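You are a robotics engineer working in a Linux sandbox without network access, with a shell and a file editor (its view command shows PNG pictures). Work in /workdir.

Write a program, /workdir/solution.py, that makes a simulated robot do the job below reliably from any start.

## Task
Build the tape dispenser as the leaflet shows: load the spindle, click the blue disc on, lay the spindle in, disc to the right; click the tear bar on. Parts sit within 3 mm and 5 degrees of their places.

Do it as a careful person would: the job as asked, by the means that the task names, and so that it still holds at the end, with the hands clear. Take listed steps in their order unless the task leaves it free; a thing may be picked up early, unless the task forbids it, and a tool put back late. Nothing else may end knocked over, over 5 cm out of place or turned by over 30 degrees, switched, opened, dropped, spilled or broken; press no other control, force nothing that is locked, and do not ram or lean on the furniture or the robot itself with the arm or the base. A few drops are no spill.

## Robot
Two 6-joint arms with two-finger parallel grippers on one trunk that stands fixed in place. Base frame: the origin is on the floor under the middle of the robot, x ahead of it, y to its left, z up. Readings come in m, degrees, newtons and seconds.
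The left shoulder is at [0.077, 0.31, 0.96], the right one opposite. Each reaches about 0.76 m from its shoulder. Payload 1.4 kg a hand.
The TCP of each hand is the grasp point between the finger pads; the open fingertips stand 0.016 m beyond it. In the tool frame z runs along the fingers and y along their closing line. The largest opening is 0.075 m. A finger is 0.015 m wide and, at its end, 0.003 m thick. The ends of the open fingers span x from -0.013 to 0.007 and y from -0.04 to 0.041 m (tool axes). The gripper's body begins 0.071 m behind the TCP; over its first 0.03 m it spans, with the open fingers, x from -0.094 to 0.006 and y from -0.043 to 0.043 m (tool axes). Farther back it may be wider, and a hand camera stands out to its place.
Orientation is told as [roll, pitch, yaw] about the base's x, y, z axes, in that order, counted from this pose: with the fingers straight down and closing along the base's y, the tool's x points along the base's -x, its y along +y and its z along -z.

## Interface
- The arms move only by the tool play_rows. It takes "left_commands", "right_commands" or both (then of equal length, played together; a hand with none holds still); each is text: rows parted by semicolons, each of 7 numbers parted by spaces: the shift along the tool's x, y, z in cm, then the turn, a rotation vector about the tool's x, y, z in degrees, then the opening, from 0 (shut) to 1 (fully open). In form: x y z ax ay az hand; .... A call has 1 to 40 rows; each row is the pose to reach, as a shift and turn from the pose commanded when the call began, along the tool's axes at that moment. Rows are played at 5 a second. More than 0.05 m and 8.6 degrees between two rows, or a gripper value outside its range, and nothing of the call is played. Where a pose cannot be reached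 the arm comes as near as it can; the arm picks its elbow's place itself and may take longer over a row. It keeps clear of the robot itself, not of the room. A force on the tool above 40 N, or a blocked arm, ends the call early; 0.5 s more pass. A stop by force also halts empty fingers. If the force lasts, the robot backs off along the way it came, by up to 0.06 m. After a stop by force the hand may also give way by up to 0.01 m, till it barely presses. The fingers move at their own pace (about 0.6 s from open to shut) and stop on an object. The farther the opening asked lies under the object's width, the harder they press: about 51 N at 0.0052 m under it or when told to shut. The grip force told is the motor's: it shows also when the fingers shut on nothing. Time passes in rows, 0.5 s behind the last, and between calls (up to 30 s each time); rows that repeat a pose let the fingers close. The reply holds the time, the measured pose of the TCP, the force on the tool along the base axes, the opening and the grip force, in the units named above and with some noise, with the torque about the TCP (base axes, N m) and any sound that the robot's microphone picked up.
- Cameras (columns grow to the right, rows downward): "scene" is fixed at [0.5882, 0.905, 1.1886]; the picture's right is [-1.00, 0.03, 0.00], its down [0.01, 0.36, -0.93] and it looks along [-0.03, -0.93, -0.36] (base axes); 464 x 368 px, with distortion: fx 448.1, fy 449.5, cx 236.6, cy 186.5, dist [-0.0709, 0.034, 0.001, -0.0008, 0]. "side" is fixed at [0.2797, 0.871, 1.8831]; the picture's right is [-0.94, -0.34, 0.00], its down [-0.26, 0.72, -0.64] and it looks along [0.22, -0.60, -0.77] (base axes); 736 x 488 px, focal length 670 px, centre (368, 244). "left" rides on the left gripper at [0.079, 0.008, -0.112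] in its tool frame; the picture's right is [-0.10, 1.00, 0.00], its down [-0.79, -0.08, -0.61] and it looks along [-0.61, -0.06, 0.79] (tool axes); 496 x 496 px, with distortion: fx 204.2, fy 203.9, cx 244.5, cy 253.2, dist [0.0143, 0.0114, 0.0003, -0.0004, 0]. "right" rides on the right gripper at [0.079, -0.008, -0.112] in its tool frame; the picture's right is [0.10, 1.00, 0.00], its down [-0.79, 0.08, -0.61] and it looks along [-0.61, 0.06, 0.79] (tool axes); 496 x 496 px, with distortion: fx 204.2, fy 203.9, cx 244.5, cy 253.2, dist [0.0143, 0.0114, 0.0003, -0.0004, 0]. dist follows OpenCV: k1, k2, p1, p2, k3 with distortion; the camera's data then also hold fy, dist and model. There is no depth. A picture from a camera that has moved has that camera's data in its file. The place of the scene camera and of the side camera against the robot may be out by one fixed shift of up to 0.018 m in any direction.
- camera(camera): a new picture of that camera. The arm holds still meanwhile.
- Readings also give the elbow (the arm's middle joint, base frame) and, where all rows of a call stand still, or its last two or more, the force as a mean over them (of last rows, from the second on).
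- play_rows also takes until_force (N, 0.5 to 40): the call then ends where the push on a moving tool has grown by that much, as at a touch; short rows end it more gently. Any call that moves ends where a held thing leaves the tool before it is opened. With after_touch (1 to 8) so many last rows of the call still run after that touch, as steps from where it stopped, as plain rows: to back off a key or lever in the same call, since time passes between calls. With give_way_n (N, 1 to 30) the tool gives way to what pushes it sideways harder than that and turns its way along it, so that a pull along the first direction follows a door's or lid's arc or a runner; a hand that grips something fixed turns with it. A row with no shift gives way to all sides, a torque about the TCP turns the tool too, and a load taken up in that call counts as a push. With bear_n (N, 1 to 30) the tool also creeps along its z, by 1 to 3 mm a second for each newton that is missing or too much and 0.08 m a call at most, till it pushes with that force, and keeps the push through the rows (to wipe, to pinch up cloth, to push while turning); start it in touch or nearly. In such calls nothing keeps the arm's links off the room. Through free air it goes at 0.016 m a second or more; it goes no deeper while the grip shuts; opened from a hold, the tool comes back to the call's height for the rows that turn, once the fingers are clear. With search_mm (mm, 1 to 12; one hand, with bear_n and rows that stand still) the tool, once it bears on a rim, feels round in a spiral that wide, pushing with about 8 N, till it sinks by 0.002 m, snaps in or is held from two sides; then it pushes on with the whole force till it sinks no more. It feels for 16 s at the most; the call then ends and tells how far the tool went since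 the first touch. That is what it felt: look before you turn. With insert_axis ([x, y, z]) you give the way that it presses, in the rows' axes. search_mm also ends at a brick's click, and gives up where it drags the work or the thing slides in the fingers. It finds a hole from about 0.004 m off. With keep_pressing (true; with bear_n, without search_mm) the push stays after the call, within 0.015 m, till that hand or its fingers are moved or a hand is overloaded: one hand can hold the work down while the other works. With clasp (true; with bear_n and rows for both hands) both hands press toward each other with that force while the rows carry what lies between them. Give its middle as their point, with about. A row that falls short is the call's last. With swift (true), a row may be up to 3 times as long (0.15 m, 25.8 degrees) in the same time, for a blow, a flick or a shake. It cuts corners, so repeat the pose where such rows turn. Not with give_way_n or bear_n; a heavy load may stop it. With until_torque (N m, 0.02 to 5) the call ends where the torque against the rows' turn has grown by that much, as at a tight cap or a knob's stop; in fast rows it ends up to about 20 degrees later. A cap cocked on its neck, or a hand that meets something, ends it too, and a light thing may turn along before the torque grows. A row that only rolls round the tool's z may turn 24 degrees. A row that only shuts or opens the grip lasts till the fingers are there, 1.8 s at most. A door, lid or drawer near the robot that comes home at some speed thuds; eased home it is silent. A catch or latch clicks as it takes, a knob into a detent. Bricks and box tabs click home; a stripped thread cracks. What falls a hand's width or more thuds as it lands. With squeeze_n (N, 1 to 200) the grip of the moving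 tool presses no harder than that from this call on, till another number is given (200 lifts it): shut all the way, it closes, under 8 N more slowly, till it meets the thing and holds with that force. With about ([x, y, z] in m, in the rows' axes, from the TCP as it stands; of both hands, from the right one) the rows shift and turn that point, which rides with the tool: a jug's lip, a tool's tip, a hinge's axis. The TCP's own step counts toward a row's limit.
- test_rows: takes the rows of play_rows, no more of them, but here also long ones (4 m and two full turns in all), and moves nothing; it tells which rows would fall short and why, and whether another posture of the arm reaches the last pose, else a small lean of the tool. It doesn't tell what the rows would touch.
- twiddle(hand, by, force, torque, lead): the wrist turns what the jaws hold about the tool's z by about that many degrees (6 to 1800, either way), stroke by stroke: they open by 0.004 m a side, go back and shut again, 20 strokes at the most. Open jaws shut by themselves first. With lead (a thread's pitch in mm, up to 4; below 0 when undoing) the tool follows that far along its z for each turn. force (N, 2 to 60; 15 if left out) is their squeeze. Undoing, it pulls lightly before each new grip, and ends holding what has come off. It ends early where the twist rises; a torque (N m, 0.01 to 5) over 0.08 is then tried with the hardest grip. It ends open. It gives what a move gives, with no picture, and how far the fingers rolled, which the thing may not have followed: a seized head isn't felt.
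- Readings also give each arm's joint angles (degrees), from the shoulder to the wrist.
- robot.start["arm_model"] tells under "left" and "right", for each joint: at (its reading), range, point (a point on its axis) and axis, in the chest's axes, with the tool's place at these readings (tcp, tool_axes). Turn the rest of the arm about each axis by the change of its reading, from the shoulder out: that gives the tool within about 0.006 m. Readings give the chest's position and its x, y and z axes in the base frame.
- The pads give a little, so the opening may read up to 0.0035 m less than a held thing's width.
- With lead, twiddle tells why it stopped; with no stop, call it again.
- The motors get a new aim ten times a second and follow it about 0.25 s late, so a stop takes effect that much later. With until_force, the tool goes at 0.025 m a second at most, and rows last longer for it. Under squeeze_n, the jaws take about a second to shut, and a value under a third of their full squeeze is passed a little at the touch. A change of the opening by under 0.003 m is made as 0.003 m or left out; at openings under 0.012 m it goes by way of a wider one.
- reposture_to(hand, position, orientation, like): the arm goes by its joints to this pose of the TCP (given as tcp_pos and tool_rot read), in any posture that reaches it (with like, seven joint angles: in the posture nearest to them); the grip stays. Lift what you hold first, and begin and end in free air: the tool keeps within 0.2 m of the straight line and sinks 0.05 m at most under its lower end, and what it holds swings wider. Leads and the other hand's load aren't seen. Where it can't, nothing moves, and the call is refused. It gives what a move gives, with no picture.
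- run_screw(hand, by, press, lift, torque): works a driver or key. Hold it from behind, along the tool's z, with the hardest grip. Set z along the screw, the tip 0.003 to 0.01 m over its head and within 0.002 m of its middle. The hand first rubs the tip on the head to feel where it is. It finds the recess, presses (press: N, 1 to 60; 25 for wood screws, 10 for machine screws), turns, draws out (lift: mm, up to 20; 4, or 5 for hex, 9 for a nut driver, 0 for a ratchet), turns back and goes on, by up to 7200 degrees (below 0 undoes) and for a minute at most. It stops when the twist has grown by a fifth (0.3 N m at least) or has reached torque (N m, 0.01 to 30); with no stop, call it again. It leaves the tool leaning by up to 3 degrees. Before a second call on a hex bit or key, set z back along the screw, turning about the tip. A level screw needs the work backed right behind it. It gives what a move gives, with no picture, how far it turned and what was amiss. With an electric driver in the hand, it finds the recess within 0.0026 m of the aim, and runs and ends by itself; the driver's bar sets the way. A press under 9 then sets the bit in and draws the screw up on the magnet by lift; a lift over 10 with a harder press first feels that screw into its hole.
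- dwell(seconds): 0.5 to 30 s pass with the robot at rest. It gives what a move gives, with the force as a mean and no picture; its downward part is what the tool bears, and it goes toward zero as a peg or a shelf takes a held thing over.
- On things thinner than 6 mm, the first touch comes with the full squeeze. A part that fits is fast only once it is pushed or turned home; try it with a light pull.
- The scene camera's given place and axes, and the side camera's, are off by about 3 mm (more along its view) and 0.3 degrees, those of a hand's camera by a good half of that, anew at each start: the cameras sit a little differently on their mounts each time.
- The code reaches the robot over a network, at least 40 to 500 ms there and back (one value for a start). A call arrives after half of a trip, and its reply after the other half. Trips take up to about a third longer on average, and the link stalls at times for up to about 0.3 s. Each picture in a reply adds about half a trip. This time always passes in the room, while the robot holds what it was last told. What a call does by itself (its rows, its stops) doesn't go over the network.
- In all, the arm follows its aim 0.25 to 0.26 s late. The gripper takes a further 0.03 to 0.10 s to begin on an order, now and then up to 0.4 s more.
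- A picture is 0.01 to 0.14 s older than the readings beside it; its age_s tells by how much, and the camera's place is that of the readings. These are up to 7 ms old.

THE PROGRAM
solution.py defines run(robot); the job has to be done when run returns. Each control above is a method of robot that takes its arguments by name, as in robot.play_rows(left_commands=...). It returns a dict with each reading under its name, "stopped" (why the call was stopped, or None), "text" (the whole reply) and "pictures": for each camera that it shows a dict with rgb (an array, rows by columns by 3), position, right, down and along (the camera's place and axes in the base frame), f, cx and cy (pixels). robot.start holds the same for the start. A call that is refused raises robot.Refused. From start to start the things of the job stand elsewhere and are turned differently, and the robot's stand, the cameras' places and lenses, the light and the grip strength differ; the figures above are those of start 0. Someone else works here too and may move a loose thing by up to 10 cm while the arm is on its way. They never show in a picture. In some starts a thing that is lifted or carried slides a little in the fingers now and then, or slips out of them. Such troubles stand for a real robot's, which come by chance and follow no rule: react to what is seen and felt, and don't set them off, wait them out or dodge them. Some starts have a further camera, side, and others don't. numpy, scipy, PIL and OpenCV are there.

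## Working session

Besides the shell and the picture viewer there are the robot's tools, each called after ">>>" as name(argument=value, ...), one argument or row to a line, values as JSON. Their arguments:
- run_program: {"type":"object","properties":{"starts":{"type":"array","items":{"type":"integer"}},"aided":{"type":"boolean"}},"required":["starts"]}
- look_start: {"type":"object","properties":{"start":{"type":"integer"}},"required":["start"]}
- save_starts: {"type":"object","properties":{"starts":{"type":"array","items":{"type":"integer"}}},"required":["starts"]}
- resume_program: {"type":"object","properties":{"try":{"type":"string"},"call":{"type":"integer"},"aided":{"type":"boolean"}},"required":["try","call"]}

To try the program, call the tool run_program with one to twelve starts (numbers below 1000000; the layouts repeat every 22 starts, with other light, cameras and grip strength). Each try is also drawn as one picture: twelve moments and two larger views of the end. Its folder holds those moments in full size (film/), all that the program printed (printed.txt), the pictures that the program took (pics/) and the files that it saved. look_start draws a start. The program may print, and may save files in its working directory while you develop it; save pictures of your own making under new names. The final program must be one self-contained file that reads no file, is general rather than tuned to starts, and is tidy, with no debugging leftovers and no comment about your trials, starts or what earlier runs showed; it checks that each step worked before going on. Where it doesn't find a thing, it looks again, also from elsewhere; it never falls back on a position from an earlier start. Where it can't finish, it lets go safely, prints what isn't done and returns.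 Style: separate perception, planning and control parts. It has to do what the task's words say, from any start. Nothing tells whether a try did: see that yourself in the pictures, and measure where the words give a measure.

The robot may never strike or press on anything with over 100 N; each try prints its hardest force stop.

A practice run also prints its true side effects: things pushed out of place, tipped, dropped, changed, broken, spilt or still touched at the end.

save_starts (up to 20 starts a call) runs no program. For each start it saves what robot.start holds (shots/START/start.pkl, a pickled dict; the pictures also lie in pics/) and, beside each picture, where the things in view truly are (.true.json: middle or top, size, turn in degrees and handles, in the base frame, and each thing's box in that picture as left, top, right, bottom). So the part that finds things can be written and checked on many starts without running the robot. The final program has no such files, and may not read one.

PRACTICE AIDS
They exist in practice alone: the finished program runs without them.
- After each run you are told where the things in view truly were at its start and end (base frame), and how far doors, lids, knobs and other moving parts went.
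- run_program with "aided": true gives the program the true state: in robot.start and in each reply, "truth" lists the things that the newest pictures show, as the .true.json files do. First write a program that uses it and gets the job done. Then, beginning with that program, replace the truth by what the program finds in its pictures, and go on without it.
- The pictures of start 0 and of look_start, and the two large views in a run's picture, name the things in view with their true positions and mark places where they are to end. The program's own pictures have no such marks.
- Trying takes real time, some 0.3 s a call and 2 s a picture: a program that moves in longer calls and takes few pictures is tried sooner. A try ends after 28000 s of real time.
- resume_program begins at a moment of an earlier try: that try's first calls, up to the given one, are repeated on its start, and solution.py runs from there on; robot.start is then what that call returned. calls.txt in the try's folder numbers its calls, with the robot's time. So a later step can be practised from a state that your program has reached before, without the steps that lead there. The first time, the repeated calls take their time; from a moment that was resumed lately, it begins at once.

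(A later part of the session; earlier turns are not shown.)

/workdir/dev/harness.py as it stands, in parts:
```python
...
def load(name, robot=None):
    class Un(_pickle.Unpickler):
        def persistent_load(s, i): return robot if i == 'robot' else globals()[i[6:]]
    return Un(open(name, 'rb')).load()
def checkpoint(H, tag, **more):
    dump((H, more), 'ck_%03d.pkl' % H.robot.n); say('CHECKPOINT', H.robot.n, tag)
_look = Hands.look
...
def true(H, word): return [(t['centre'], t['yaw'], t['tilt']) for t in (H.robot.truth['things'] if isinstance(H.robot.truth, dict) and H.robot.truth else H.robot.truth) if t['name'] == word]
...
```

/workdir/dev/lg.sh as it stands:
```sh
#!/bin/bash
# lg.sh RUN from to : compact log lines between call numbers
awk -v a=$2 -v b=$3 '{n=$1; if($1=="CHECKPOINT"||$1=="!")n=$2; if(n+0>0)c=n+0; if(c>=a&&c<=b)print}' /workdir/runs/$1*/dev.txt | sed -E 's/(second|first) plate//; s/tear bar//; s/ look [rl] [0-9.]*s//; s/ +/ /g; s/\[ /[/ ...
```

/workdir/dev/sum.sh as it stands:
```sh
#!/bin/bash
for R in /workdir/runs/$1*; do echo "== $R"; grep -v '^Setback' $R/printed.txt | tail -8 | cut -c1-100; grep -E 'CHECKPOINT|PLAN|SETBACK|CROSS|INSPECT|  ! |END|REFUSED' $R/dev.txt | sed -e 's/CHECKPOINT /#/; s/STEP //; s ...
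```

>>> run_program(
  starts=[84,69,67,79,72,83,46,65,48,60,74,64],
  aided=true,
)

```text
start 84: the program ran to its end; ended at 775 s after 366 calls; force stops 0; side effects: none; picture: runs/041_start84/film.png
truly, at the start (base frame, m): dispenser base middle [0.567, 0.003, 0.798], turned -96.0 degrees; side plate middle [0.535, -0.142, 0.804], turned -90.0 degrees; side plate middle [0.535, -0.198, 0.804], turned -90.0 degrees; tape spindle middle [0.421, 0.157, 0.827], turned 8.0 degrees; red tape roll middle [0.374, 0.28, 0.771], turned -95.0 degrees; yellow tape roll middle [0.553, 0.406, 0.771], turned 72.0 degrees; spacer ring middle [0.565, 0.2, 0.771], turned -90.0 degrees; blue end disc middle [0.445, -0.17, 0.773], turned -90.0 degrees; tear bar middle [0.369, -0.239, 0.765], turned 106.0 degrees; tape roll board middle [0.5, 0.26, 0.772], turned -90.0 degrees; side plate board middle [0.465, -0.17, 0.762], turned -90.0 degrees
truly, at the end (base frame, m): dispenser base middle [0.567, 0.003, 0.798], turned -96.0 degrees; side plate middle [0.597, -0.049, 0.808], turned -96.0 degrees; side plate middle [0.607, 0.048, 0.808], turned -96.0 degrees; tape spindle middle [0.602, -0.001, 0.837], turned -6.0 degrees; red tape roll middle [0.604, 0.016, 0.837], turned 174.0 degrees; yellow tape roll middle [0.6, -0.018, 0.837], turned 174.0 degrees; spacer ring middle [0.602, -0.001, 0.837], turned 174.0 degrees; blue end disc middle [0.598, -0.038, 0.837], turned 174.0 degrees; tear bar middle [0.48, 0.013, 0.846], turned 84.0 degrees; tape roll board middle [0.5, 0.26, 0.772], turned -90.0 degrees
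Setback: the second plate sticks on its way in
The tape dispenser is built.

start 69: the program ran to its end; ended at 494 s after 277 calls; force stops 0; side effects: none; picture: runs/041_start69/film.png
truly, at the start (base frame, m): dispenser base middle [0.426, 0.026, 0.798], turned -69.0 degrees; side plate middle [0.435, -0.142, 0.804], turned -90.0 degrees; side plate middle [0.435, -0.198, 0.804], turned -90.0 degrees; tape spindle middle [0.34, 0.2, 0.827], turned -90.0 degrees; red tape roll middle [0.333, 0.392, 0.772], turned 26.0 degrees; yellow tape roll middle [0.465, 0.32, 0.778], turned -90.0 degrees; spacer ring middle [0.465, 0.2, 0.771], turned -90.0 degrees; blue end disc middle [0.345, -0.17, 0.773], turned -90.0 degrees; tear bar middle [0.259, -0.242, 0.765], turned -107.0 degrees; tape roll board middle [0.4, 0.26, 0.772], turned -90.0 degrees; side plate board middle [0.365, -0.17, 0.762], turned -90.0 degrees; tape dispenser leaflet middle [0.721, 0.177, 0.883], turned -84.0 degrees
truly, at the end (base frame, m): dispenser base middle [0.426, 0.026, 0.798], turned -69.0 degrees; side plate middle [0.477, -0.007, 0.808], turned -69.0 degrees; side plate middle [0.441, 0.084, 0.808], turned -69.0 degrees; tape spindle middle [0.46, 0.038, 0.837], turned -159.0 degrees; red tape roll middle [0.453, 0.054, 0.837], turned -159.0 degrees; yellow tape roll middle [0.466, 0.022, 0.837], turned -159.0 degrees; spacer ring middle [0.46, 0.038, 0.837], turned -159.0 degrees; blue end disc middle [0.473, 0.003, 0.837], turned -159.0 degrees; tear bar middle [0.344, -0.006, 0.846], turned -69.0 degrees; tape roll board middle [0.4, 0.26, 0.772], turned -90.0 degrees; side plate board middle [0.365, -0.17, 0.762], turned -90.0 degrees
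The tape dispenser is built.

start 67: the program ran to its end; ended at 750 s after 388 calls; force stops 0; side effects: none; picture: runs/041_start67/film.png
truly, at the start (base frame, m): dispenser base middle [0.532, 0.041, 0.798], turned 86.0 degrees; side plate middle [0.485, -0.142, 0.804], turned -90.0 degrees; side plate middle [0.485, -0.198, 0.804], turned -90.0 degrees; tape spindle middle [0.327, 0.158, 0.827], turned -8.0 degrees; red tape roll middle [0.301, 0.324, 0.768], turned 173.0 degrees; yellow tape roll middle [0.471, 0.353, 0.774], turned -166.0 degrees; spacer ring middle [0.498, 0.199, 0.771], turned -94.0 degrees; blue end disc middle [0.395, -0.17, 0.773], turned -90.0 degrees; tear bar middle [0.302, -0.148, 0.765], turned -118.0 degrees; tape roll board middle [0.437, 0.263, 0.772], turned -94.0 degrees; side plate board middle [0.415, -0.17, 0.762], turned -90.0 degrees
truly, at the end (base frame, m): dispenser base middle [0.532, 0.041, 0.798], turned 86.0 degrees; side plate middle [0.501, 0.093, 0.809], turned -94.0 degrees; side plate middle [0.493, -0.005, 0.808], turned -94.0 degrees; tape spindle middle [0.497, 0.045, 0.838], turned 176.0 degrees; red tape roll middle [0.496, 0.028, 0.837], turned 176.0 degrees; yellow tape roll middle [0.498, 0.063, 0.837], turned -5.0 degrees; spacer ring middle [0.497, 0.046, 0.837], turned -4.0 degrees; blue end disc middle [0.5, 0.082, 0.838], turned -4.0 degrees; tear bar middle [0.62, 0.034, 0.846], turned -95.0 degrees; tape roll board middle [0.438, 0.263, 0.772], turned -94.0 degrees
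The tape dispenser is built.

start 79: the program ran to its end; ended at 669 s after 330 calls; force stops 0; side effects: none; picture: runs/041_start79/film.png
truly, at the start (base frame, m): dispenser base middle [0.528, 0.022, 0.798], turned -109.0 degrees; side plate middle [0.535, -0.142, 0.804], turned -90.0 degrees; side plate middle [0.535, -0.198, 0.804], turned -90.0 degrees; tape spindle middle [0.44, 0.2, 0.827], turned -90.0 degrees; red tape roll middle [0.36, 0.328, 0.768], turned -134.0 degrees; yellow tape roll middle [0.517, 0.352, 0.774], turned 58.0 degrees; spacer ring middle [0.565, 0.2, 0.771], turned -90.0 degrees; blue end disc middle [0.445, -0.17, 0.773], turned -90.0 degrees; tear bar middle [0.347, -0.208, 0.765], turned 168.0 degrees; tape roll board middle [0.5, 0.26, 0.772], turned -90.0 degrees; side plate board middle [0.465, -0.17, 0.762], turned -90.0 degrees
truly, at the end (base frame, m): dispenser base middle [0.528, 0.022, 0.798], turned -109.0 degrees; side plate middle [0.546, -0.035, 0.808], turned -109.0 degrees; side plate middle [0.577, 0.057, 0.808], turned 71.0 degrees; tape spindle middle [0.562, 0.011, 0.837], turned 162.0 degrees; red tape roll middle [0.567, 0.027, 0.837], turned 162.0 degrees; yellow tape roll middle [0.556, -0.006, 0.837], turned -18.0 degrees; spacer ring middle [0.561, 0.01, 0.837], turned 162.0 degrees; blue end disc middle [0.55, -0.024, 0.837], turned -18.0 degrees; tear bar middle [0.445, 0.05, 0.846], turned -108.0 degrees; tape roll board middle [0.5, 0.26, 0.772], turned -90.0 degrees
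The tape dispenser is built.

start 72: the program ran to its end; ended at 688 s after 324 calls; force stops 0; side effects: none; picture: runs/041_start72/film.png
truly, at the start (base frame, m): dispenser base middle [0.543, -0.048, 0.798], turned -96.0 degrees; side plate middle [0.535, -0.192, 0.804], turned -90.0 degrees; side plate middle [0.535, -0.248, 0.804], turned -90.0 degrees; tape spindle middle [0.426, 0.159, 0.827], turned -94.0 degrees; red tape roll middle [0.35, 0.304, 0.768], turned -165.0 degrees; yellow tape roll middle [0.583, 0.319, 0.774], turned -80.0 degrees; spacer ring middle [0.55, 0.15, 0.771], turned -94.0 degrees; blue end disc middle [0.445, -0.22, 0.773], turned -90.0 degrees; tear bar middle [0.332, -0.269, 0.759], turned 92.0 degrees; tape roll board middle [0.489, 0.214, 0.772], turned -94.0 degrees; side plate board middle [0.465, -0.22, 0.762], turned -90.0 degrees
truly, at the end (base frame, m): dispenser base middle [0.543, -0.048, 0.798], turned -96.0 degrees; side plate middle [0.573, -0.1, 0.808], turned -96.0 degrees; side plate middle [0.583, -0.003, 0.808], turned -96.0 degrees; tape spindle middle [0.578, -0.052, 0.837], turned 174.0 degrees; red tape roll middle [0.579, -0.035, 0.837], turned -6.0 degrees; yellow tape roll middle [0.576, -0.069, 0.837], turned 174.0 degrees; spacer ring middle [0.578, -0.052, 0.837], turned 174.0 degrees; blue end disc middle [0.574, -0.089, 0.837], turned 174.0 degrees; tear bar middle [0.455, -0.04, 0.846], turned 84.0 degrees; side plate board middle [0.465, -0.22, 0.762], turned -90.0 degrees
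The tape dispenser is built.

start 83: the program ran to its end; ended at 611 s after 331 calls; force stops 0; side effects: none; picture: runs/041_start83/film.png
truly, at the start (base frame, m): dispenser base middle [0.513, -0.044, 0.798], turned -92.0 degrees; side plate middle [0.485, -0.192, 0.804], turned -90.0 degrees; side plate middle [0.485, -0.248, 0.804], turned -90.0 degrees; tape spindle middle [0.336, 0.124, 0.827], turned 97.0 degrees; red tape roll middle [0.368, 0.361, 0.771], turned -88.0 degrees; yellow tape roll middle [0.514, 0.325, 0.773], turned -41.0 degrees; spacer ring middle [0.516, 0.151, 0.771], turned -92.0 degrees; blue end disc middle [0.395, -0.22, 0.773], turned -90.0 degrees; tear bar middle [0.316, -0.294, 0.765], turned -85.0 degrees; side plate board middle [0.415, -0.22, 0.762], turned -90.0 degrees; tape roll board middle [0.453, 0.213, 0.772], turned -92.0 degrees
truly, at the end (base frame, m): dispenser base middle [0.513, -0.044, 0.798], turned -92.0 degrees; side plate middle [0.546, -0.093, 0.808], turned -92.0 degrees; side plate middle [0.549, 0.004, 0.808], turned -92.0 degrees; tape spindle middle [0.548, -0.045, 0.837], turned -2.0 degrees; red tape roll middle [0.548, -0.028, 0.837], turned 178.0 degrees; yellow tape roll middle [0.547, -0.062, 0.837], turned 178.0 degrees; spacer ring middle [0.547, -0.045, 0.837], turned 178.0 degrees; blue end disc middle [0.547, -0.082, 0.837], turned 178.0 degrees; tear bar middle [0.425, -0.042, 0.846], turned 89.0 degrees; side plate board middle [0.415, -0.22, 0.762], turned -90.0 degrees; tape roll board middle [0.453, 0.213, 0.772], turned -92.0 degrees
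The tape dispenser is built.

start 46: the program ran to its end; ended at 804 s after 404 calls; force stops 0; side effects: none; picture: runs/041_start46/film.png
truly, at the start (base frame, m): dispenser base middle [0.413, 0.04, 0.798], turned -84.0 degrees; side plate middle [0.45, -0.137, 0.804], turned -93.0 degrees; side plate middle [0.447, -0.193, 0.804], turned -93.0 degrees; tape spindle middle [0.297, 0.199, 0.827], turned -82.0 degrees; red tape roll middle [0.333, 0.387, 0.772], turned -149.0 degrees; yellow tape roll middle [0.464, 0.326, 0.778], turned -89.0 degrees; spacer ring middle [0.466, 0.206, 0.771], turned -89.0 degrees; blue end disc middle [0.359, -0.161, 0.773], turned -93.0 degrees; tear bar middle [0.241, -0.186, 0.759], turned -93.0 degrees; tape roll board middle [0.4, 0.265, 0.772], turned -89.0 degrees; side plate board middle [0.379, -0.162, 0.762], turned -93.0 degrees; tape dispenser leaflet middle [0.712, 0.219, 0.883], turned -87.0 degrees
truly, at the end (base frame, m): dispenser base middle [0.413, 0.04, 0.798], turned -84.0 degrees; side plate middle [0.453, -0.005, 0.808], turned -84.0 degrees; side plate middle [0.443, 0.092, 0.808], turned -84.0 degrees; tape spindle middle [0.449, 0.042, 0.837], turned -174.0 degrees; red tape roll middle [0.447, 0.06, 0.837], turned 6.0 degrees; yellow tape roll middle [0.45, 0.026, 0.837], turned -174.0 degrees; spacer ring middle [0.448, 0.043, 0.837], turned -174.0 degrees; blue end disc middle [0.452, 0.006, 0.837], turned -174.0 degrees; tear bar middle [0.325, 0.03, 0.846], turned -84.0 degrees; tape roll board middle [0.4, 0.265, 0.772], turned -89.0 degrees; side plate board middle [0.379, -0.162, 0.762], turned -93.0 degrees
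Setback: the first plate sticks on its way in
The tape dispenser is built.

start 65: the program ran to its end; ended at 735 s after 401 calls; force stops 0; side effects: none; picture: runs/041_start65/film.png
truly, at the start (base frame, m): dispenser base middle [0.473, 0.038, 0.798], turned -81.0 degrees; side plate middle [0.435, -0.142, 0.804], turned -90.0 degrees; side plate middle [0.435, -0.198, 0.804], turned -90.0 degrees; tape spindle middle [0.283, 0.16, 0.827], turned -99.0 degrees; red tape roll middle [0.293, 0.296, 0.774], turned 117.0 degrees; yellow tape roll middle [0.475, 0.403, 0.771], turned -28.0 degrees; spacer ring middle [0.465, 0.2, 0.771], turned -90.0 degrees; blue end disc middle [0.256, -0.222, 0.765], turned 146.0 degrees; tear bar middle [0.237, -0.082, 0.759], turned -147.0 degrees; tape roll board middle [0.4, 0.26, 0.772], turned -90.0 degrees; side plate board middle [0.365, -0.17, 0.762], turned -90.0 degrees
truly, at the end (base frame, m): dispenser base middle [0.473, 0.038, 0.798], turned -81.0 degrees; side plate middle [0.516, -0.004, 0.808], turned -81.0 degrees; side plate middle [0.5, 0.092, 0.808], turned -81.0 degrees; tape spindle middle [0.508, 0.044, 0.837], turned -171.0 degrees; red tape roll middle [0.505, 0.061, 0.837], turned -171.0 degrees; yellow tape roll middle [0.511, 0.027, 0.837], turned -171.0 degrees; spacer ring middle [0.508, 0.044, 0.837], turned -171.0 degrees; blue end disc middle [0.514, 0.008, 0.837], turned -171.0 degrees; tear bar middle [0.386, 0.024, 0.846], turned 99.0 degrees; tape roll board middle [0.4, 0.26, 0.772], turned -90.0 degrees; side plate board middle [0.365, -0.17, 0.762], turned -90.0 degrees
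The tape dispenser is built.

start 48: the program ran to its end; ended at 646 s after 336 calls; force stops 0; side effects: none; picture: runs/041_start48/film.png
truly, at the start (base frame, m): dispenser base middle [0.545, 0.021, 0.798], turned -93.0 degrees; side plate middle [0.485, -0.142, 0.804], turned -90.0 degrees; side plate middle [0.485, -0.198, 0.804], turned -90.0 degrees; tape spindle middle [0.338, 0.157, 0.827], turned 161.0 degrees; red tape roll middle [0.326, 0.336, 0.771], turned -140.0 degrees; yellow tape roll middle [0.524, 0.396, 0.772], turned 93.0 degrees; spacer ring middle [0.515, 0.2, 0.771], turned -90.0 degrees; blue end disc middle [0.395, -0.17, 0.773], turned -90.0 degrees; tear bar middle [0.273, -0.184, 0.759], turned -80.0 degrees; tape roll board middle [0.45, 0.26, 0.772], turned -90.0 degrees; side plate board middle [0.415, -0.17, 0.762], turned -90.0 degrees
truly, at the end (base frame, m): dispenser base middle [0.545, 0.021, 0.798], turned -93.0 degrees; side plate middle [0.576, -0.029, 0.808], turned -93.0 degrees; side plate middle [0.582, 0.068, 0.808], turned -93.0 degrees; tape spindle middle [0.58, 0.019, 0.837], turned -4.0 degrees; red tape roll middle [0.581, 0.036, 0.837], turned -4.0 degrees; yellow tape roll middle [0.579, 0.002, 0.837], turned -4.0 degrees; spacer ring middle [0.58, 0.019, 0.837], turned 176.0 degrees; blue end disc middle [0.578, -0.018, 0.837], turned 176.0 degrees; tear bar middle [0.457, 0.026, 0.846], turned 86.0 degrees; tape roll board middle [0.45, 0.26, 0.772], turned -90.0 degrees; side plate board middle [0.415, -0.17, 0.762], turned -90.0 degrees
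The tape dispenser is built.

start 60: the program ran to its end; ended at 678 s after 307 calls; force stops 0; side effects: none; picture: runs/041_start60/film.png
truly, at the start (base frame, m): dispenser base middle [0.555, 0.074, 0.798], turned -104.0 degrees; side plate middle [0.537, -0.086, 0.804], turned -90.0 degrees; side plate middle [0.537, -0.142, 0.804], turned -90.0 degrees; tape spindle middle [0.44, 0.25, 0.827], turned -90.0 degrees; red tape roll middle [0.405, 0.448, 0.771], turned -59.0 degrees; yellow tape roll middle [0.588, 0.436, 0.772], turned 14.0 degrees; spacer ring middle [0.565, 0.25, 0.771], turned -90.0 degrees; blue end disc middle [0.447, -0.114, 0.773], turned -90.0 degrees; tear bar middle [0.34, -0.152, 0.764], turned 165.0 degrees; tape roll board middle [0.5, 0.31, 0.772], turned -90.0 degrees; side plate board middle [0.467, -0.114, 0.762], turned -90.0 degrees
truly, at the end (base frame, m): dispenser base middle [0.555, 0.074, 0.798], turned -104.0 degrees; side plate middle [0.601, 0.113, 0.808], turned -104.0 degrees; side plate middle [0.577, 0.019, 0.808], turned -104.0 degrees; tape spindle middle [0.589, 0.065, 0.837], turned 166.0 degrees; red tape roll middle [0.593, 0.082, 0.837], turned 166.0 degrees; yellow tape roll middle [0.585, 0.049, 0.837], turned -14.0 degrees; spacer ring middle [0.589, 0.065, 0.837], turned 166.0 degrees; blue end disc middle [0.58, 0.029, 0.837], turned 166.0 degrees; tear bar middle [0.469, 0.096, 0.846], turned 75.0 degrees; tape roll board middle [0.5, 0.31, 0.772], turned -90.0 degrees
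The tape dispenser is built.

start 74: the program ran to its end; ended at 1172 s after 597 calls; force stops 0; side effects: none; picture: runs/041_start74/film.png
truly, at the start (base frame, m): dispenser base middle [0.555, -0.135, 0.798], turned 90.0 degrees; side plate middle [0.535, -0.292, 0.804], turned -90.0 degrees; side plate middle [0.535, -0.348, 0.804], turned -90.0 degrees; tape spindle middle [0.367, 0.007, 0.819], turned 53.0 degrees; red tape roll middle [0.415, 0.197, 0.775], turned -5.0 degrees; yellow tape roll middle [0.582, 0.227, 0.774], turned 97.0 degrees; spacer ring middle [0.565, 0.05, 0.771], turned -90.0 degrees; blue end disc middle [0.445, -0.32, 0.773], turned -90.0 degrees; tear bar middle [0.359, -0.415, 0.759], turned -171.0 degrees; side plate board middle [0.465, -0.32, 0.762], turned -90.0 degrees; tape roll board middle [0.5, 0.11, 0.772], turned -90.0 degrees
truly, at the end (base frame, m): dispenser base middle [0.555, -0.135, 0.798], turned 90.0 degrees; side plate middle [0.52, -0.183, 0.808], turned -90.0 degrees; side plate middle [0.521, -0.087, 0.808], turned -90.0 degrees; tape spindle middle [0.521, -0.135, 0.837], turned 180.0 degrees; red tape roll middle [0.521, -0.152, 0.837], turned 0.0 degrees; yellow tape roll middle [0.521, -0.118, 0.837], turned 180.0 degrees; spacer ring middle [0.521, -0.135, 0.837], turned 0.0 degrees; blue end disc middle [0.521, -0.099, 0.837], turned 0.0 degrees; tear bar middle [0.643, -0.135, 0.846], turned -90.0 degrees; side plate board middle [0.465, -0.32, 0.762], turned -90.0 degrees
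Setback: the left arm stopped: stopped in row 7 (left hand): the held thing left the tool; the commanded pose is now the measured one
Setback: can't see the spacer
Setback: can't see the spacer
Setback: the spindle doesn't go in
Setback: the spindle sticks on its way in
The tape dispenser is built.

start 64: the program ran to its end; ended at 751 s after 456 calls; force stops 0; side effects: none; picture: runs/041_start64/film.png
truly, at the start (base frame, m): dispenser base middle [0.453, -0.121, 0.798], turned -76.0 degrees; side plate middle [0.535, -0.292, 0.804], turned -90.0 degrees; side plate middle [0.535, -0.348, 0.804], turned -90.0 degrees; tape spindle middle [0.39, 0.051, 0.827], turned -70.0 degrees; red tape roll middle [0.355, 0.204, 0.767], turned -175.0 degrees; yellow tape roll middle [0.587, 0.194, 0.776], turned 135.0 degrees; spacer ring middle [0.565, 0.05, 0.771], turned -90.0 degrees; blue end disc middle [0.445, -0.32, 0.773], turned -90.0 degrees; tear bar middle [0.52, -0.224, 0.759], turned 172.0 degrees; side plate board middle [0.465, -0.32, 0.762], turned -90.0 degrees; tape roll board middle [0.5, 0.11, 0.772], turned -90.0 degrees
truly, at the end (base frame, m): dispenser base middle [0.453, -0.121, 0.798], turned -76.0 degrees; side plate middle [0.499, -0.16, 0.808], turned -76.0 degrees; side plate middle [0.476, -0.066, 0.808], turned -76.0 degrees; tape spindle middle [0.488, -0.114, 0.837], turned -166.0 degrees; red tape roll middle [0.484, -0.097, 0.837], turned -166.0 degrees; yellow tape roll middle [0.492, -0.13, 0.837], turned 14.0 degrees; spacer ring middle [0.488, -0.114, 0.837], turned -166.0 degrees; blue end disc middle [0.497, -0.15, 0.837], turned -166.0 degrees; tear bar middle [0.368, -0.142, 0.846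], turned 104.0 degrees; side plate board middle [0.465, -0.32, 0.762], turned -90.0 degrees
Setback: the tear bar doesn't go in
The tape dispenser is built.
```

```bash
cd /workdir; for R in runs/041*; do echo "== $R $(tail -1 $R/printed.txt | cut -c1-60) $(grep END $R/dev.txt)"; grep -E 'CHECKPOINT|SETBACK|CROSS|REFUSED' $R/dev.txt | sed -e 's/CHECKPOINT /#/; s/STEP //; s/ t=[0-9]*s//; s/  */ /g; s/\[ /[/; s/ (the readings.*//; s/; the commanded.*//' | awk '/^#/{c=$0; next} /^CROSS/{print "   " c " " $0; next} {print "   " c " " $0}' | cut -c1-130; done
```

```text
== runs/041_start46 The tape dispenser is built. END t=1539s
   #51 left slot #0 CROSS [-0.2 0.1 -0.5 0.1 0.6 -0. ]
   #90 right slot #0 CROSS [-0.3 -0.1 0.6 -0.1 -0.2 -0.1]
   #90 right slot #0 SETBACK the first plate sticks on its way in
   #128 right slot #1 CROSS [-0.4 -0. 1.3 -0. 0.1 -0.1]
== runs/041_start48 The tape dispenser is built. END t=1182s
   #51 left slot #0 CROSS [-0.2 0.4 -0.3 0.3 0.2 -0.1]
   #86 right slot #0 CROSS [0.3 0.1 0.3 0.1 0.1 -0.1]
== runs/041_start60 The tape dispenser is built. END t=1265s
   #26 left slot #0 CROSS [0.5 -0.2 -0.9 -0.1 -0.1 -0. ]
   #66 right slot #0 CROSS [-1.2 0.1 0.6 0.1 0.1 0.1]
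== runs/041_start64 The tape dispenser is built. END t=1491s
   #63 left slot #0 CROSS [0.2 -0.4 -1. -0.2 -0.1 0.3]
   #96 right slot #0 CROSS [0.1 -0.4 0.2 -0.3 -0.2 0.3]
   #352 ridge #2 SETBACK the tear bar doesn't go in
== runs/041_start65 The tape dispenser is built. END t=1411s
   #52 left slot #0 CROSS [0.2 0. -0.7 0.1 -0.1 0.1]
   #88 right slot #0 CROSS [1. -0.1 0.1 -0.1 -0.2 0. ]
== runs/041_start67 The tape dispenser is built. END t=1382s
   #77 left slot #0 CROSS [1.3 -0.2 0.8 -0.1 -0.3 0.1]
   #119 right slot #0 CROSS [-1.4 -0.1 0.2 0. 0.4 0.1]
== runs/041_start69 The tape dispenser is built. END t=959s
   #22 left slot #0 CROSS [-1.2 -0. -0.7 0. 0.1 0. ]
   #58 right slot #0 CROSS [-1.7 -0.1 0.2 -0.1 0.2 -0. ]
== runs/041_start72 The tape dispenser is built. END t=1283s
   #22 left slot #0 CROSS [1.4 -0.4 0.2 -0.2 0.2 0.1]
   #59 right slot #0 CROSS [-0.2 -0.3 0.4 -0.3 0.1 0.2]
== runs/041_start74 The tape dispenser is built. END t=2239s
   #59 left slot #0 CROSS [4.5 -0.1 -7.6 -0. -3.7 0.1]
   #97 right slot #0 CROSS [1. -0.3 0.5 -0.2 -0.1 0.1]
   #176 spacer #0 SETBACK the left arm stopped: stopped in row 7 (left hand): the held thing left the tool
   #190 spacer #1 SETBACK can't see the spacer
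   #218 spacer #2 SETBACK can't see the spacer
   #381 notches #1 SETBACK the spindle doesn't go in
   #450 notches #2 SETBACK the spindle sticks on its way in
== runs/041_start79 The tape dispenser is built. END t=1271s
   #54 left slot #1 CROSS [-4.1 0. -16.2 -0. -0.4 -0. ]
   #95 right slot #0 CROSS [0.2 0.1 -1.4 0.1 -1. -0.2]
== runs/041_start83 The tape dispenser is built. END t=1154s
   #68 left slot #0 CROSS [-0.1 0. -1. 0.1 0.5 -0. ]
   #106 right slot #0 CROSS [-0.3 -0.1 0.3 -0.1 -0.5 0. ]
== runs/041_start84 The tape dispenser is built. END t=1451s
   #51 left slot #0 CROSS [-3.3 -0.3 -9.4 -0.1 2.7 0. ]
   #51 left slot #0 SETBACK the second plate sticks on its way in
   #92 left slot #1 CROSS [0.8 -0. 0. 0. -0.2 0. ]
   #118 right slot #0 CROSS [-0.9 -0.2 -3.6 -0.1 -0. 0. ]
```

```bash
cd /workdir && ls && mkdir -p m/src_041 && cp src/*.py m/src_041/ && dev/lg.sh 041_start84 60 92 | grep -v '^ *[0-9]* base' | head -40
```

```text
__pycache__
akin.py
dev
ex1.py
ex2.py
ex3.py
ex_base.py
kin.py
lib.py
m
pics
runs
shots
solution.py
src
start0
v
 60 21/0.84 te [-6.1 -11.2 1. ] low 758 tilt 0/0
 62 44/0.79 te [-7.7 -12. -7.7] low 795 tilt 3/1
 66 seen off [2.4 -0.1 40.8] rot [-0.4 -0.7 0. ] F [-0.8 -0.1 1.8]
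 68 MISSED {''}
CROSS [-3.3 -0.3 -9.4 -0.1 2.7 0. ]
 72 seen off [8. -0.8 16.5] rot [-0. -12.4 0.8] F [4.7 6.1 -2.5]
 73 go 10.5 off [8.7 2. 15.1] rot [0.5 -11.6 -0.4] F [-3.1 -2.9 2.2]
 74 seen off [9.4 2.4 17.4] rot [0.7 -11.5 -0.4] F [-3.1 -2.9 2.2]
 75 go 20.4 off [3.9 -2.3 18.4] rot [-0.6 -10.7 0.3] F [5.5 5.1 -2.6]
 78 seen off [3.5 -0.8 16.8] rot [0.2 -11.3 0. ] F [2.3 2.1 0.4]
 79 go 10.8 off [5.9 -0.2 11.8] rot [-0.1 -11.1 -0. ] F [-3.1 -2.3 0.7]
 80 seen off [5.8 -0.2 12.8] rot [-0.2 -10.4 -0.1] F [-3.1 -2.3 0.7]
 81 go 11.8 off [2.2 0.2 13.9] rot [-0.1 -11.2 -0.1] F [7. 5.3 -2.6]
 82 go 12.8 off [1.1 2.1 16.5] rot [0.4 -7.6 0.2] F [-4.6 -5.4 1.9]
 83 go 12.8 off [0.5 2.6 16.9] rot [0.3 -7.5 0.2] F [1.6 2.3 6.2]
 84 go 12.9 off [0.5 3.3 16.6] rot [0.6 -3.6 0.2] F [-3.4 -3.3 2.4]
 85 go 12.8 off [-0.1 4. 16.4] rot [0.4 -3.4 0.3] F [-3. -4.4 3.9]
 86 go 12.8 off [0.4 4.2 16.6] rot [0.5 -0.5 0.3] F [-6.7 -6. 2. ]
 87 go 12.8 off [0.6 4.8 17. ] rot [0.7 -0.4 0.3] F [1.1 2.1 5.1]
 88 seen off [2.9 6.2 18.8] rot [0.4 -1.6 0.3] F [1.1 2.1 5.1]
 89 go 12.8 off [4.5 4.5 18.3] rot [0.9 -0.9 -0.2] F [-4.4 -3.6 1.4]
 90 seen off [3.8 5.3 19. ] rot [0.9 -0.5 -0.1] F [-4.4 -3.6 1.4]
SETBACK the sticks on its way in
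CHECKPOINT 92 STEP left slot #1 t=332s
PLAN right cost 5.3 pitch 56 w 8 
```

```bash
cd /workdir && dev/lg.sh 041_start46 90 128 | grep -v '^ *[0-9]* base' | head -40
```

```text
 90 75/0.68 te [-3.2 2.9 0.6] low 762 tilt 0/0
INSPECT [-0.1 0.2 0.4] 1
CHECKPOINT 90 STEP right slot #0 t=344s
PLAN right cost 0.6 pitch 10 w 8 
 94 46/0.88 te [-1. 2.8 1.1] low 758 tilt 0/0
 96 83/0.83 te [-0.9 2.7 0.9] low 758 tilt 0/0
102 25/0.89 te [-0.9 3.3 2.6] low 758 tilt 0/1
104 65/0.89 te [-0.7 3.5 1. ] low 808 tilt 0/0
106 seen off [4. 4.7 45.5] rot [0.4 -0.9 0.3] F [-6.6 -5.4 -1.5]
108 
CROSS [-0.3 -0.1 0.6 -0.1 -0.2 -0.1]
112 seen off [5.2 -1. 21. ] rot [0. -11. -0.2] F [0.6 -0.1 -1.7]
113 go 15.0 off [6.2 0.7 17.8] rot [0.2 -11.3 -0.1] F [-0.3 -0.4 1.5]
114 go 11.8 off [5.5 0.3 13.1] rot [0.2 -11.4 -0.1] F [0.7 0.1 1. ]
115 go 10.0 off [4.3 -0.6 11.5] rot [0.1 -11.3 -0. ] F [2.4 2.2 0.1]
116 seen off [5.8 -0.5 11.3] rot [0.2 -12.3 0.1] F [2.4 2.2 0.1]
117 go 10.3 off [2.1 0.7 11.9] rot [0.4 -11.6 0.3] F [3.9 1.5 0.6]
118 go 10.9 off [0.8 1. 14.4] rot [0.1 -7.6 0.3] F [-4.7 -4.3 -1. ]
119 go 11.3 off [-1. 1.4 13.2] rot [0.2 -7.1 0.1] F [-1.7 -2. -0.7]
120 go 11.3 off [-0. 1.1 15.5] rot [0.2 -3.4 0. ] F [-2.1 -1.6 0.8]
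121 go 11.5 off [-1.9 0.6 15.9] rot [0.4 -3.4 0.4] F [0.8 -0.7 5.5]
122 go 11.9 off [-1.8 1.6 16.9] rot [0.5 0.1 0.1] F [-6.2 -3.8 2.3]
123 go 12.9 off [-10.3 -0.5 17.6] rot [0.2 1.8 0.3] F [2.8 1.2 3.1]
124 seen off [-9.3 -0.7 16.7] rot [-0.1 1.7 0.2] F [2.8 1.2 3.1]
125 go 10.7 off [-7.8 -0.8 16.3] rot [-0.2 1.4 0.2] F [-7.2 -4.1 4.2]
126 seen off [-8.9 -0.1 16.9] rot [-0. 1.6 0.2] F [-7.2 -4.1 4.2]
SETBACK the sticks on its way in
CHECKPOINT 128 STEP right slot #1 t=512s
PLAN right cost 2.2 pitch 10 w 8 
```

```bash
cd /workdir && dev/sum.sh 041_start74 200 | tail -22; dev/lg.sh 041_start74 176 262 | grep -E 'spacer|SETB|CHECK|PLAN' | head -40
```

```text
== /workdir/runs/041_start74
The tape dispenser is built.

#23 socket #0 | spindle left 0.3 p20w12  | I spindle [0.1 -0.7 9.1] 0 | 
#59 left slot #0 | first plate right 0.1 p10w8  | CROSS [4.5 -0.1 -7.6 -0. -3.7 0.1] | I first plate [-0.1 0. -0.2] 1 | 
#97 right slot #0 | second plate right 0.5 p20w8  | CROSS [1. -0.3 0.5 -0.2 -0.1 0.1] | I second plate [-0.1 -0.1 -0.6] 1 | 
#143 red roll #0 | red roll left 4.7 p20w10  | I red roll [-0.3 0.4 1.1] 1 sp 9 | 
#176 spacer #0 | spacer left 6.1 p30w8  |  ! 189 {'stopped': 'stopped in row 7 (left hand): the held thing left the tool | SETBACK the left arm stopped: stopped in row 7 (left hand): the held thing le
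#190 spacer #1 | SETBACK can't see the spacer | 
#218 spacer #2 | SETBACK can't see the spacer | 
#246 spacer #3 | 
#259 spacer #4 | spacer left 8.6 p50w8  | I spacer [-0.2 -0.1 0.7] 0 sp 9 | 
#284 yellow roll #0 | yellow roll left 4.8 p20w10  | I yellow roll [-0.1 0.5 0.5] 1 sp 8 | 
#310 boss #0 | disc right 2.9 p30w42  |  ! 345 {'heard': 'snap'} | 
#348 notches #0 | tear bar right 7.6 p70w70  | I tear bar [-0.1 0.1 1.2] 1 | 
#381 notches #1 | spindle left 5.1 p30w12  | SETBACK the spindle doesn't go in | 
#450 notches #2 | spindle left 3.0 p30w12  | SETBACK the spindle sticks on its way in | 
#488 notches #3 | spindle left 3.3 p30w12  | I spindle [0.2 4.2 2.3] 3 | 
#529 notches #4 | spindle right 9.3 p90w68  | I spindle [-0.5 -0.2 0.2] 0 | 
#578 ridge #0 |  ! 587 {'heard': 'snap'} | I tear bar [0. 0.2 0.5] 1 | END | 

CHECKPOINT 176 STEP spacer #0 t=611s
PLAN spacer left cost 6.1 pitch 30 w 8 
180 spacer 163/0.62 te [-2.3 -2.2 3.4] low 766 tilt 0/0
182 spacer 163/0.60 te [-2.5 -1.9 3.7] low 766 tilt 0/0
186 spacer 156/0.57 te [-2.2 -2.2 3.3] low 766 tilt 1/1
188 spacer 159/0.77 te [-2.2 -1.7 3.7] low 812 tilt 1/1
SETBACK the left arm stopped: stopped in row 7 (left hand): the held thing left the tool; the commanded pose i
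CHECKPOINT 190 STEP spacer #1 t=651s
SETBACK can't see the spacer
CHECKPOINT 218 STEP spacer #2 t=736s
SETBACK can't see the spacer
CHECKPOINT 246 STEP spacer #3 t=822s
259 spacer 69/0.81 te [-4.7 -1.5 6.3] low 746 tilt 12/12
CHECKPOINT 259 STEP spacer #4 t=862s
PLAN spacer left cost 8.6 pitch 50 w 8 
262 spacer 138/0.74 te [-2.5 -2. 3.6] low 746 tilt 12/13
```

View /workdir/runs/041_start74/film.png

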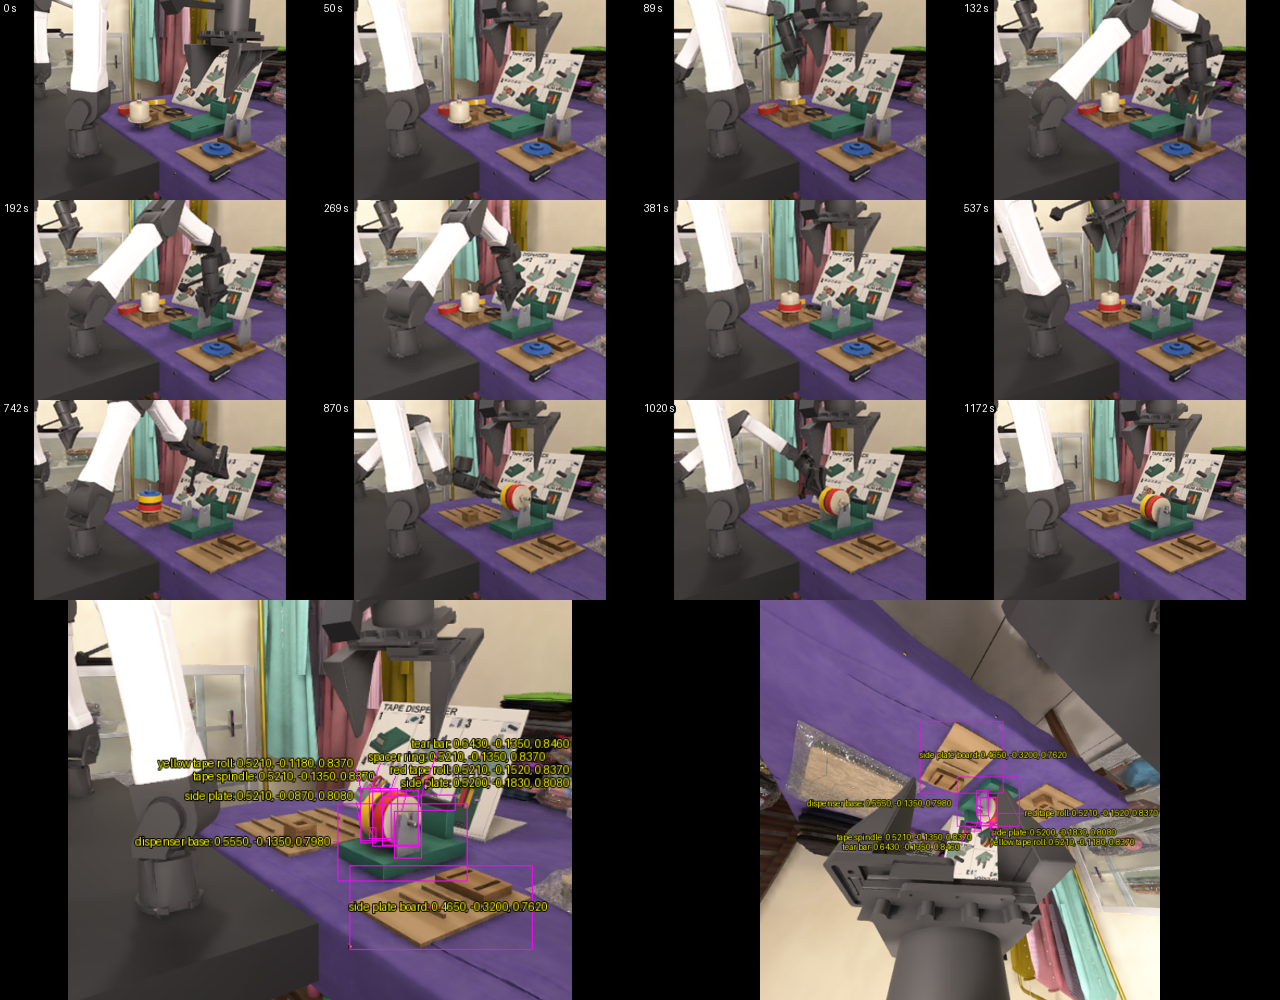

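```bash
cd /workdir && ls v m pics | head -80 | tr '\n' ' '; ls shots | tr '\n' ' '; python - <<'EOF'
import json,glob
for s in (1,8):
    f=glob.glob(f'/workdir/shots/{s}/pics/*scene.true.json') or glob.glob(f'/workdir/shots/{s}/**/*.true.json',recursive=True)
    d=json.load(open(f[0])); print(f[0], type(d), list(d)[:8] if isinstance(d,dict) else len(d))
    th=d['things'] if isinstance(d,dict) else d
    print([ (t['name']) for t in th]); print([t for t in th if 'base' in t['name']][:1])
EOF
```

```text
m: ba.py ba0.pkl ba2.py ba_1.pkl ba_2.2.pkl cams0.pkl col1.pkl col1.py col2.py core.py f1.py fit.py id1.py id2.py id3.py id3_3.pkl id3_5.pkl id4.py k2.py o1 o2 shapes.py src_025 src_026 src_027 src_030 src_034 src_041 v1.py  pics:  v: a.png all.py b.png p1a.txt p1b.txt scene0.pkl scene1.pkl scene10.pkl scene11.pkl scene12.pkl scene13.pkl scene14.pkl scene15.pkl scene16.pkl scene17.pkl scene18.pkl scene19.pkl scene2.pkl scene20.pkl scene21.pkl scene3.pkl scene4.pkl scene5.pkl scene6.pkl scene7.pkl scene8.pkl scene9.pkl 0 1 10 11 12 13 14 15 16 17 18 19 2 20 21 22 23 24 25 26 27 28 29 3 30 31 32 33 34 35 36 37 38 39 4 5 6 7 8 9 /workdir/shots/1/pics/000_scene.true.json <class 'dict'> ['time_s', 'things']
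['dispenser base', 'side plate', 'side plate', 'tape spindle', 'red tape roll', 'yellow tape roll', 'spacer ring', 'blue end disc', 'tear bar', 'tape roll board', 'side plate board']
[{'name': 'dispenser base', 'centre': [0.532, 0.041, 0.798], 'size': [0.132, 0.21, 0.097], 'yaw': 86.0, 'tilt': 0, 'foot_top_z': [0.75, 0.847], 'box': [198, 161, 290, 228]}]
/workdir/shots/8/pics/000_scene.true.json <class 'dict'> ['time_s', 'things']
['dispenser base', 'side plate', 'side plate', 'tape spindle', 'red tape roll', 'yellow tape roll', 'spacer ring', 'blue end disc', 'tear bar', 'side plate board', 'tape roll board']
[{'name': 'dispenser base', 'centre': [0.555, -0.135, 0.798], 'size': [0.132, 0.21, 0.097], 'yaw': 90.0, 'tilt': 0, 'foot_top_z': [0.75, 0.847], 'box': [210, 171, 313, 239]}]
```

```bash
cd /workdir && ls runs/041_start74/pics | head -4; python - <<'EOF'
import json,glob,numpy as np
best=[]
for f in glob.glob('/workdir/runs/0[0-4]*/pics/*.true.json'):
    try: d=json.load(open(f))
    except Exception: continue
    for t in d['things']:
        if 'leaflet' in t['name'] and 'box' in t:
            l,tp,r,b=t['box']
            if l>3 and tp>3 and r<492 and b<492: best.append(((r-l)*(b-tp),f,t['box']))
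best.sort(reverse=True)
for b in best[:8]: print(b)
print(len(best))
EOF
```

```text
000_left.json
000_left.png
000_right.json
000_right.png
0
```

```bash
cd /workdir && python - <<'EOF'
import json,glob,numpy as np,cv2
best=[]
for run,L,yaw in (('041_start69',(0.721,0.177,0.883),-84),('041_start46',(0.712,0.219,0.883),-87),('041_start84',(0.814,0.146,0.883),-88)):
  for f in glob.glob(f'/workdir/runs/{run}/pics/*.json'):
    d=json.load(open(f))
    if 'along' not in d: continue
    p=np.array(d['position']); v=np.array(L)-p; r=np.linalg.norm(v); c=v@np.array(d['along'])/r
    if c>0.8: best.append((v[0]/r/r**2,r,c,f))
best.sort(reverse=True)
for b in best[:5]: print(b)
ims=[cv2.resize(cv2.imread(b[3].replace('.json','.png')),None,fx=1.5,fy=1.5,interpolation=cv2.INTER_CUBIC) for b in (best[0],best[4])]
import os
if os.path.exists('v/a.png'): os.remove('v/a.png')
cv2.imwrite('v/a.png',np.hstack(ims))
EOF
```

```text
(np.float64(7.481247060314828), np.float64(0.35884629021351183), np.float64(0.8498014841356093), '/workdir/runs/041_start46/pics/261_left.json')
(np.float64(7.361262025166951), np.float64(0.36494662623457685), np.float64(0.9506494787459676), '/workdir/runs/041_start84/pics/114_right.json')
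(np.float64(7.264533967504213), np.float64(0.3671048351629272), np.float64(0.9478253803047118), '/workdir/runs/041_start84/pics/085_right.json')
(np.float64(7.2387719867839335), np.float64(0.3680844196648372), np.float64(0.9540978950420614), '/workdir/runs/041_start84/pics/112_right.json')
(np.float64(7.213910170462549), np.float64(0.3688127709285566), np.float64(0.9464555663871466), '/workdir/runs/041_start84/pics/121_right.json')
```

View /workdir/v/a.png

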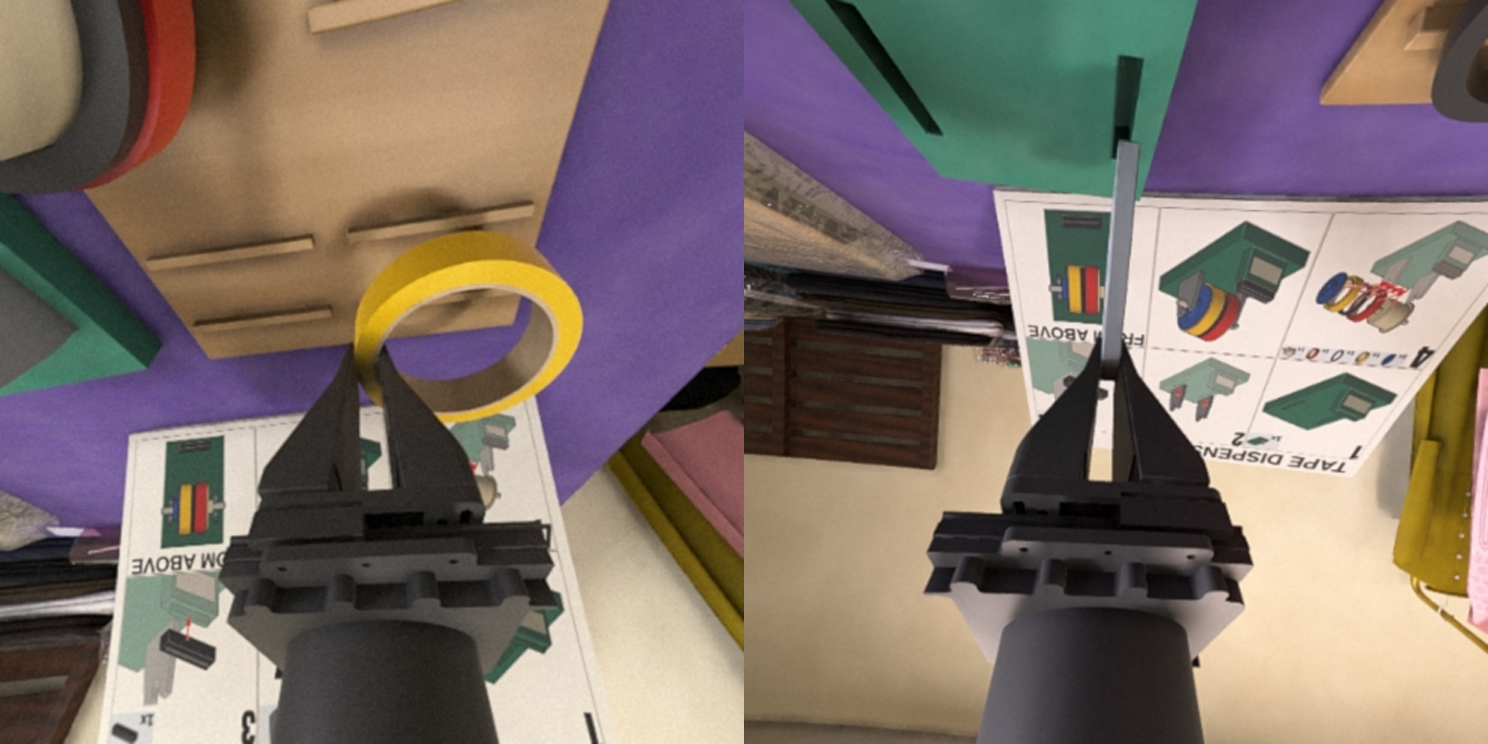

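```bash
cd /workdir && cat > dev/leaf.py <<'EOF'
import glob,cv2,numpy as np,os,sys
tiles=[]
for run in sorted(glob.glob('/workdir/runs/041_*'))+sorted(glob.glob('/workdir/runs/034_start5*'))+['/workdir/runs/034_start33']:
    best=(0,None,None)
    for f in glob.glob(run+'/pics/*_[lr]*.png'):
        im=cv2.imread(f); s=cv2.resize(im,None,fx=.5,fy=.5,interpolation=cv2.INTER_AREA); h,S,V=cv2.split(cv2.cvtColor(s,cv2.COLOR_BGR2HSV))
        sat=(S>120)&(V>60)
        ms=[sat&((h<7)|(h>172)),sat&(h>18)&(h<32),sat&(h>102)&(h<120),(S>60)&(h>60)&(h<92)]
        sc=np.min([cv2.GaussianBlur(m.astype('f4'),(0,0),6)*w for m,w in zip(ms,(1,1,3,.5))]+[cv2.GaussianBlur(((S<45)&(V>150)).astype('f4'),(0,0),12)*.3],0)
        if sc.max()>best[0]: best=(sc.max(),im,np.unravel_index(sc.argmax(),sc.shape))
    y,x=np.array(best[2])*2; im=cv2.copyMakeBorder(best[1],80,80,80,80,0)[y:y+160,x:x+160]
    t=cv2.resize(im[::-1,::-1],None,fx=1.5,fy=1.5,interpolation=cv2.INTER_CUBIC); cv2.putText(t,run[-2:],(3,18),0,.6,(255,255,0),2); tiles.append(t)
while len(tiles)%6: tiles.append(tiles[0]*0)
if os.path.exists('/workdir/v/a.png'): os.remove('/workdir/v/a.png')
cv2.imwrite('/workdir/v/a.png',np.vstack([np.hstack(tiles[i:i+6]) for i in range(0,len(tiles),6)]))
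EOF
python dev/leaf.py
```

```text
(no output)
```

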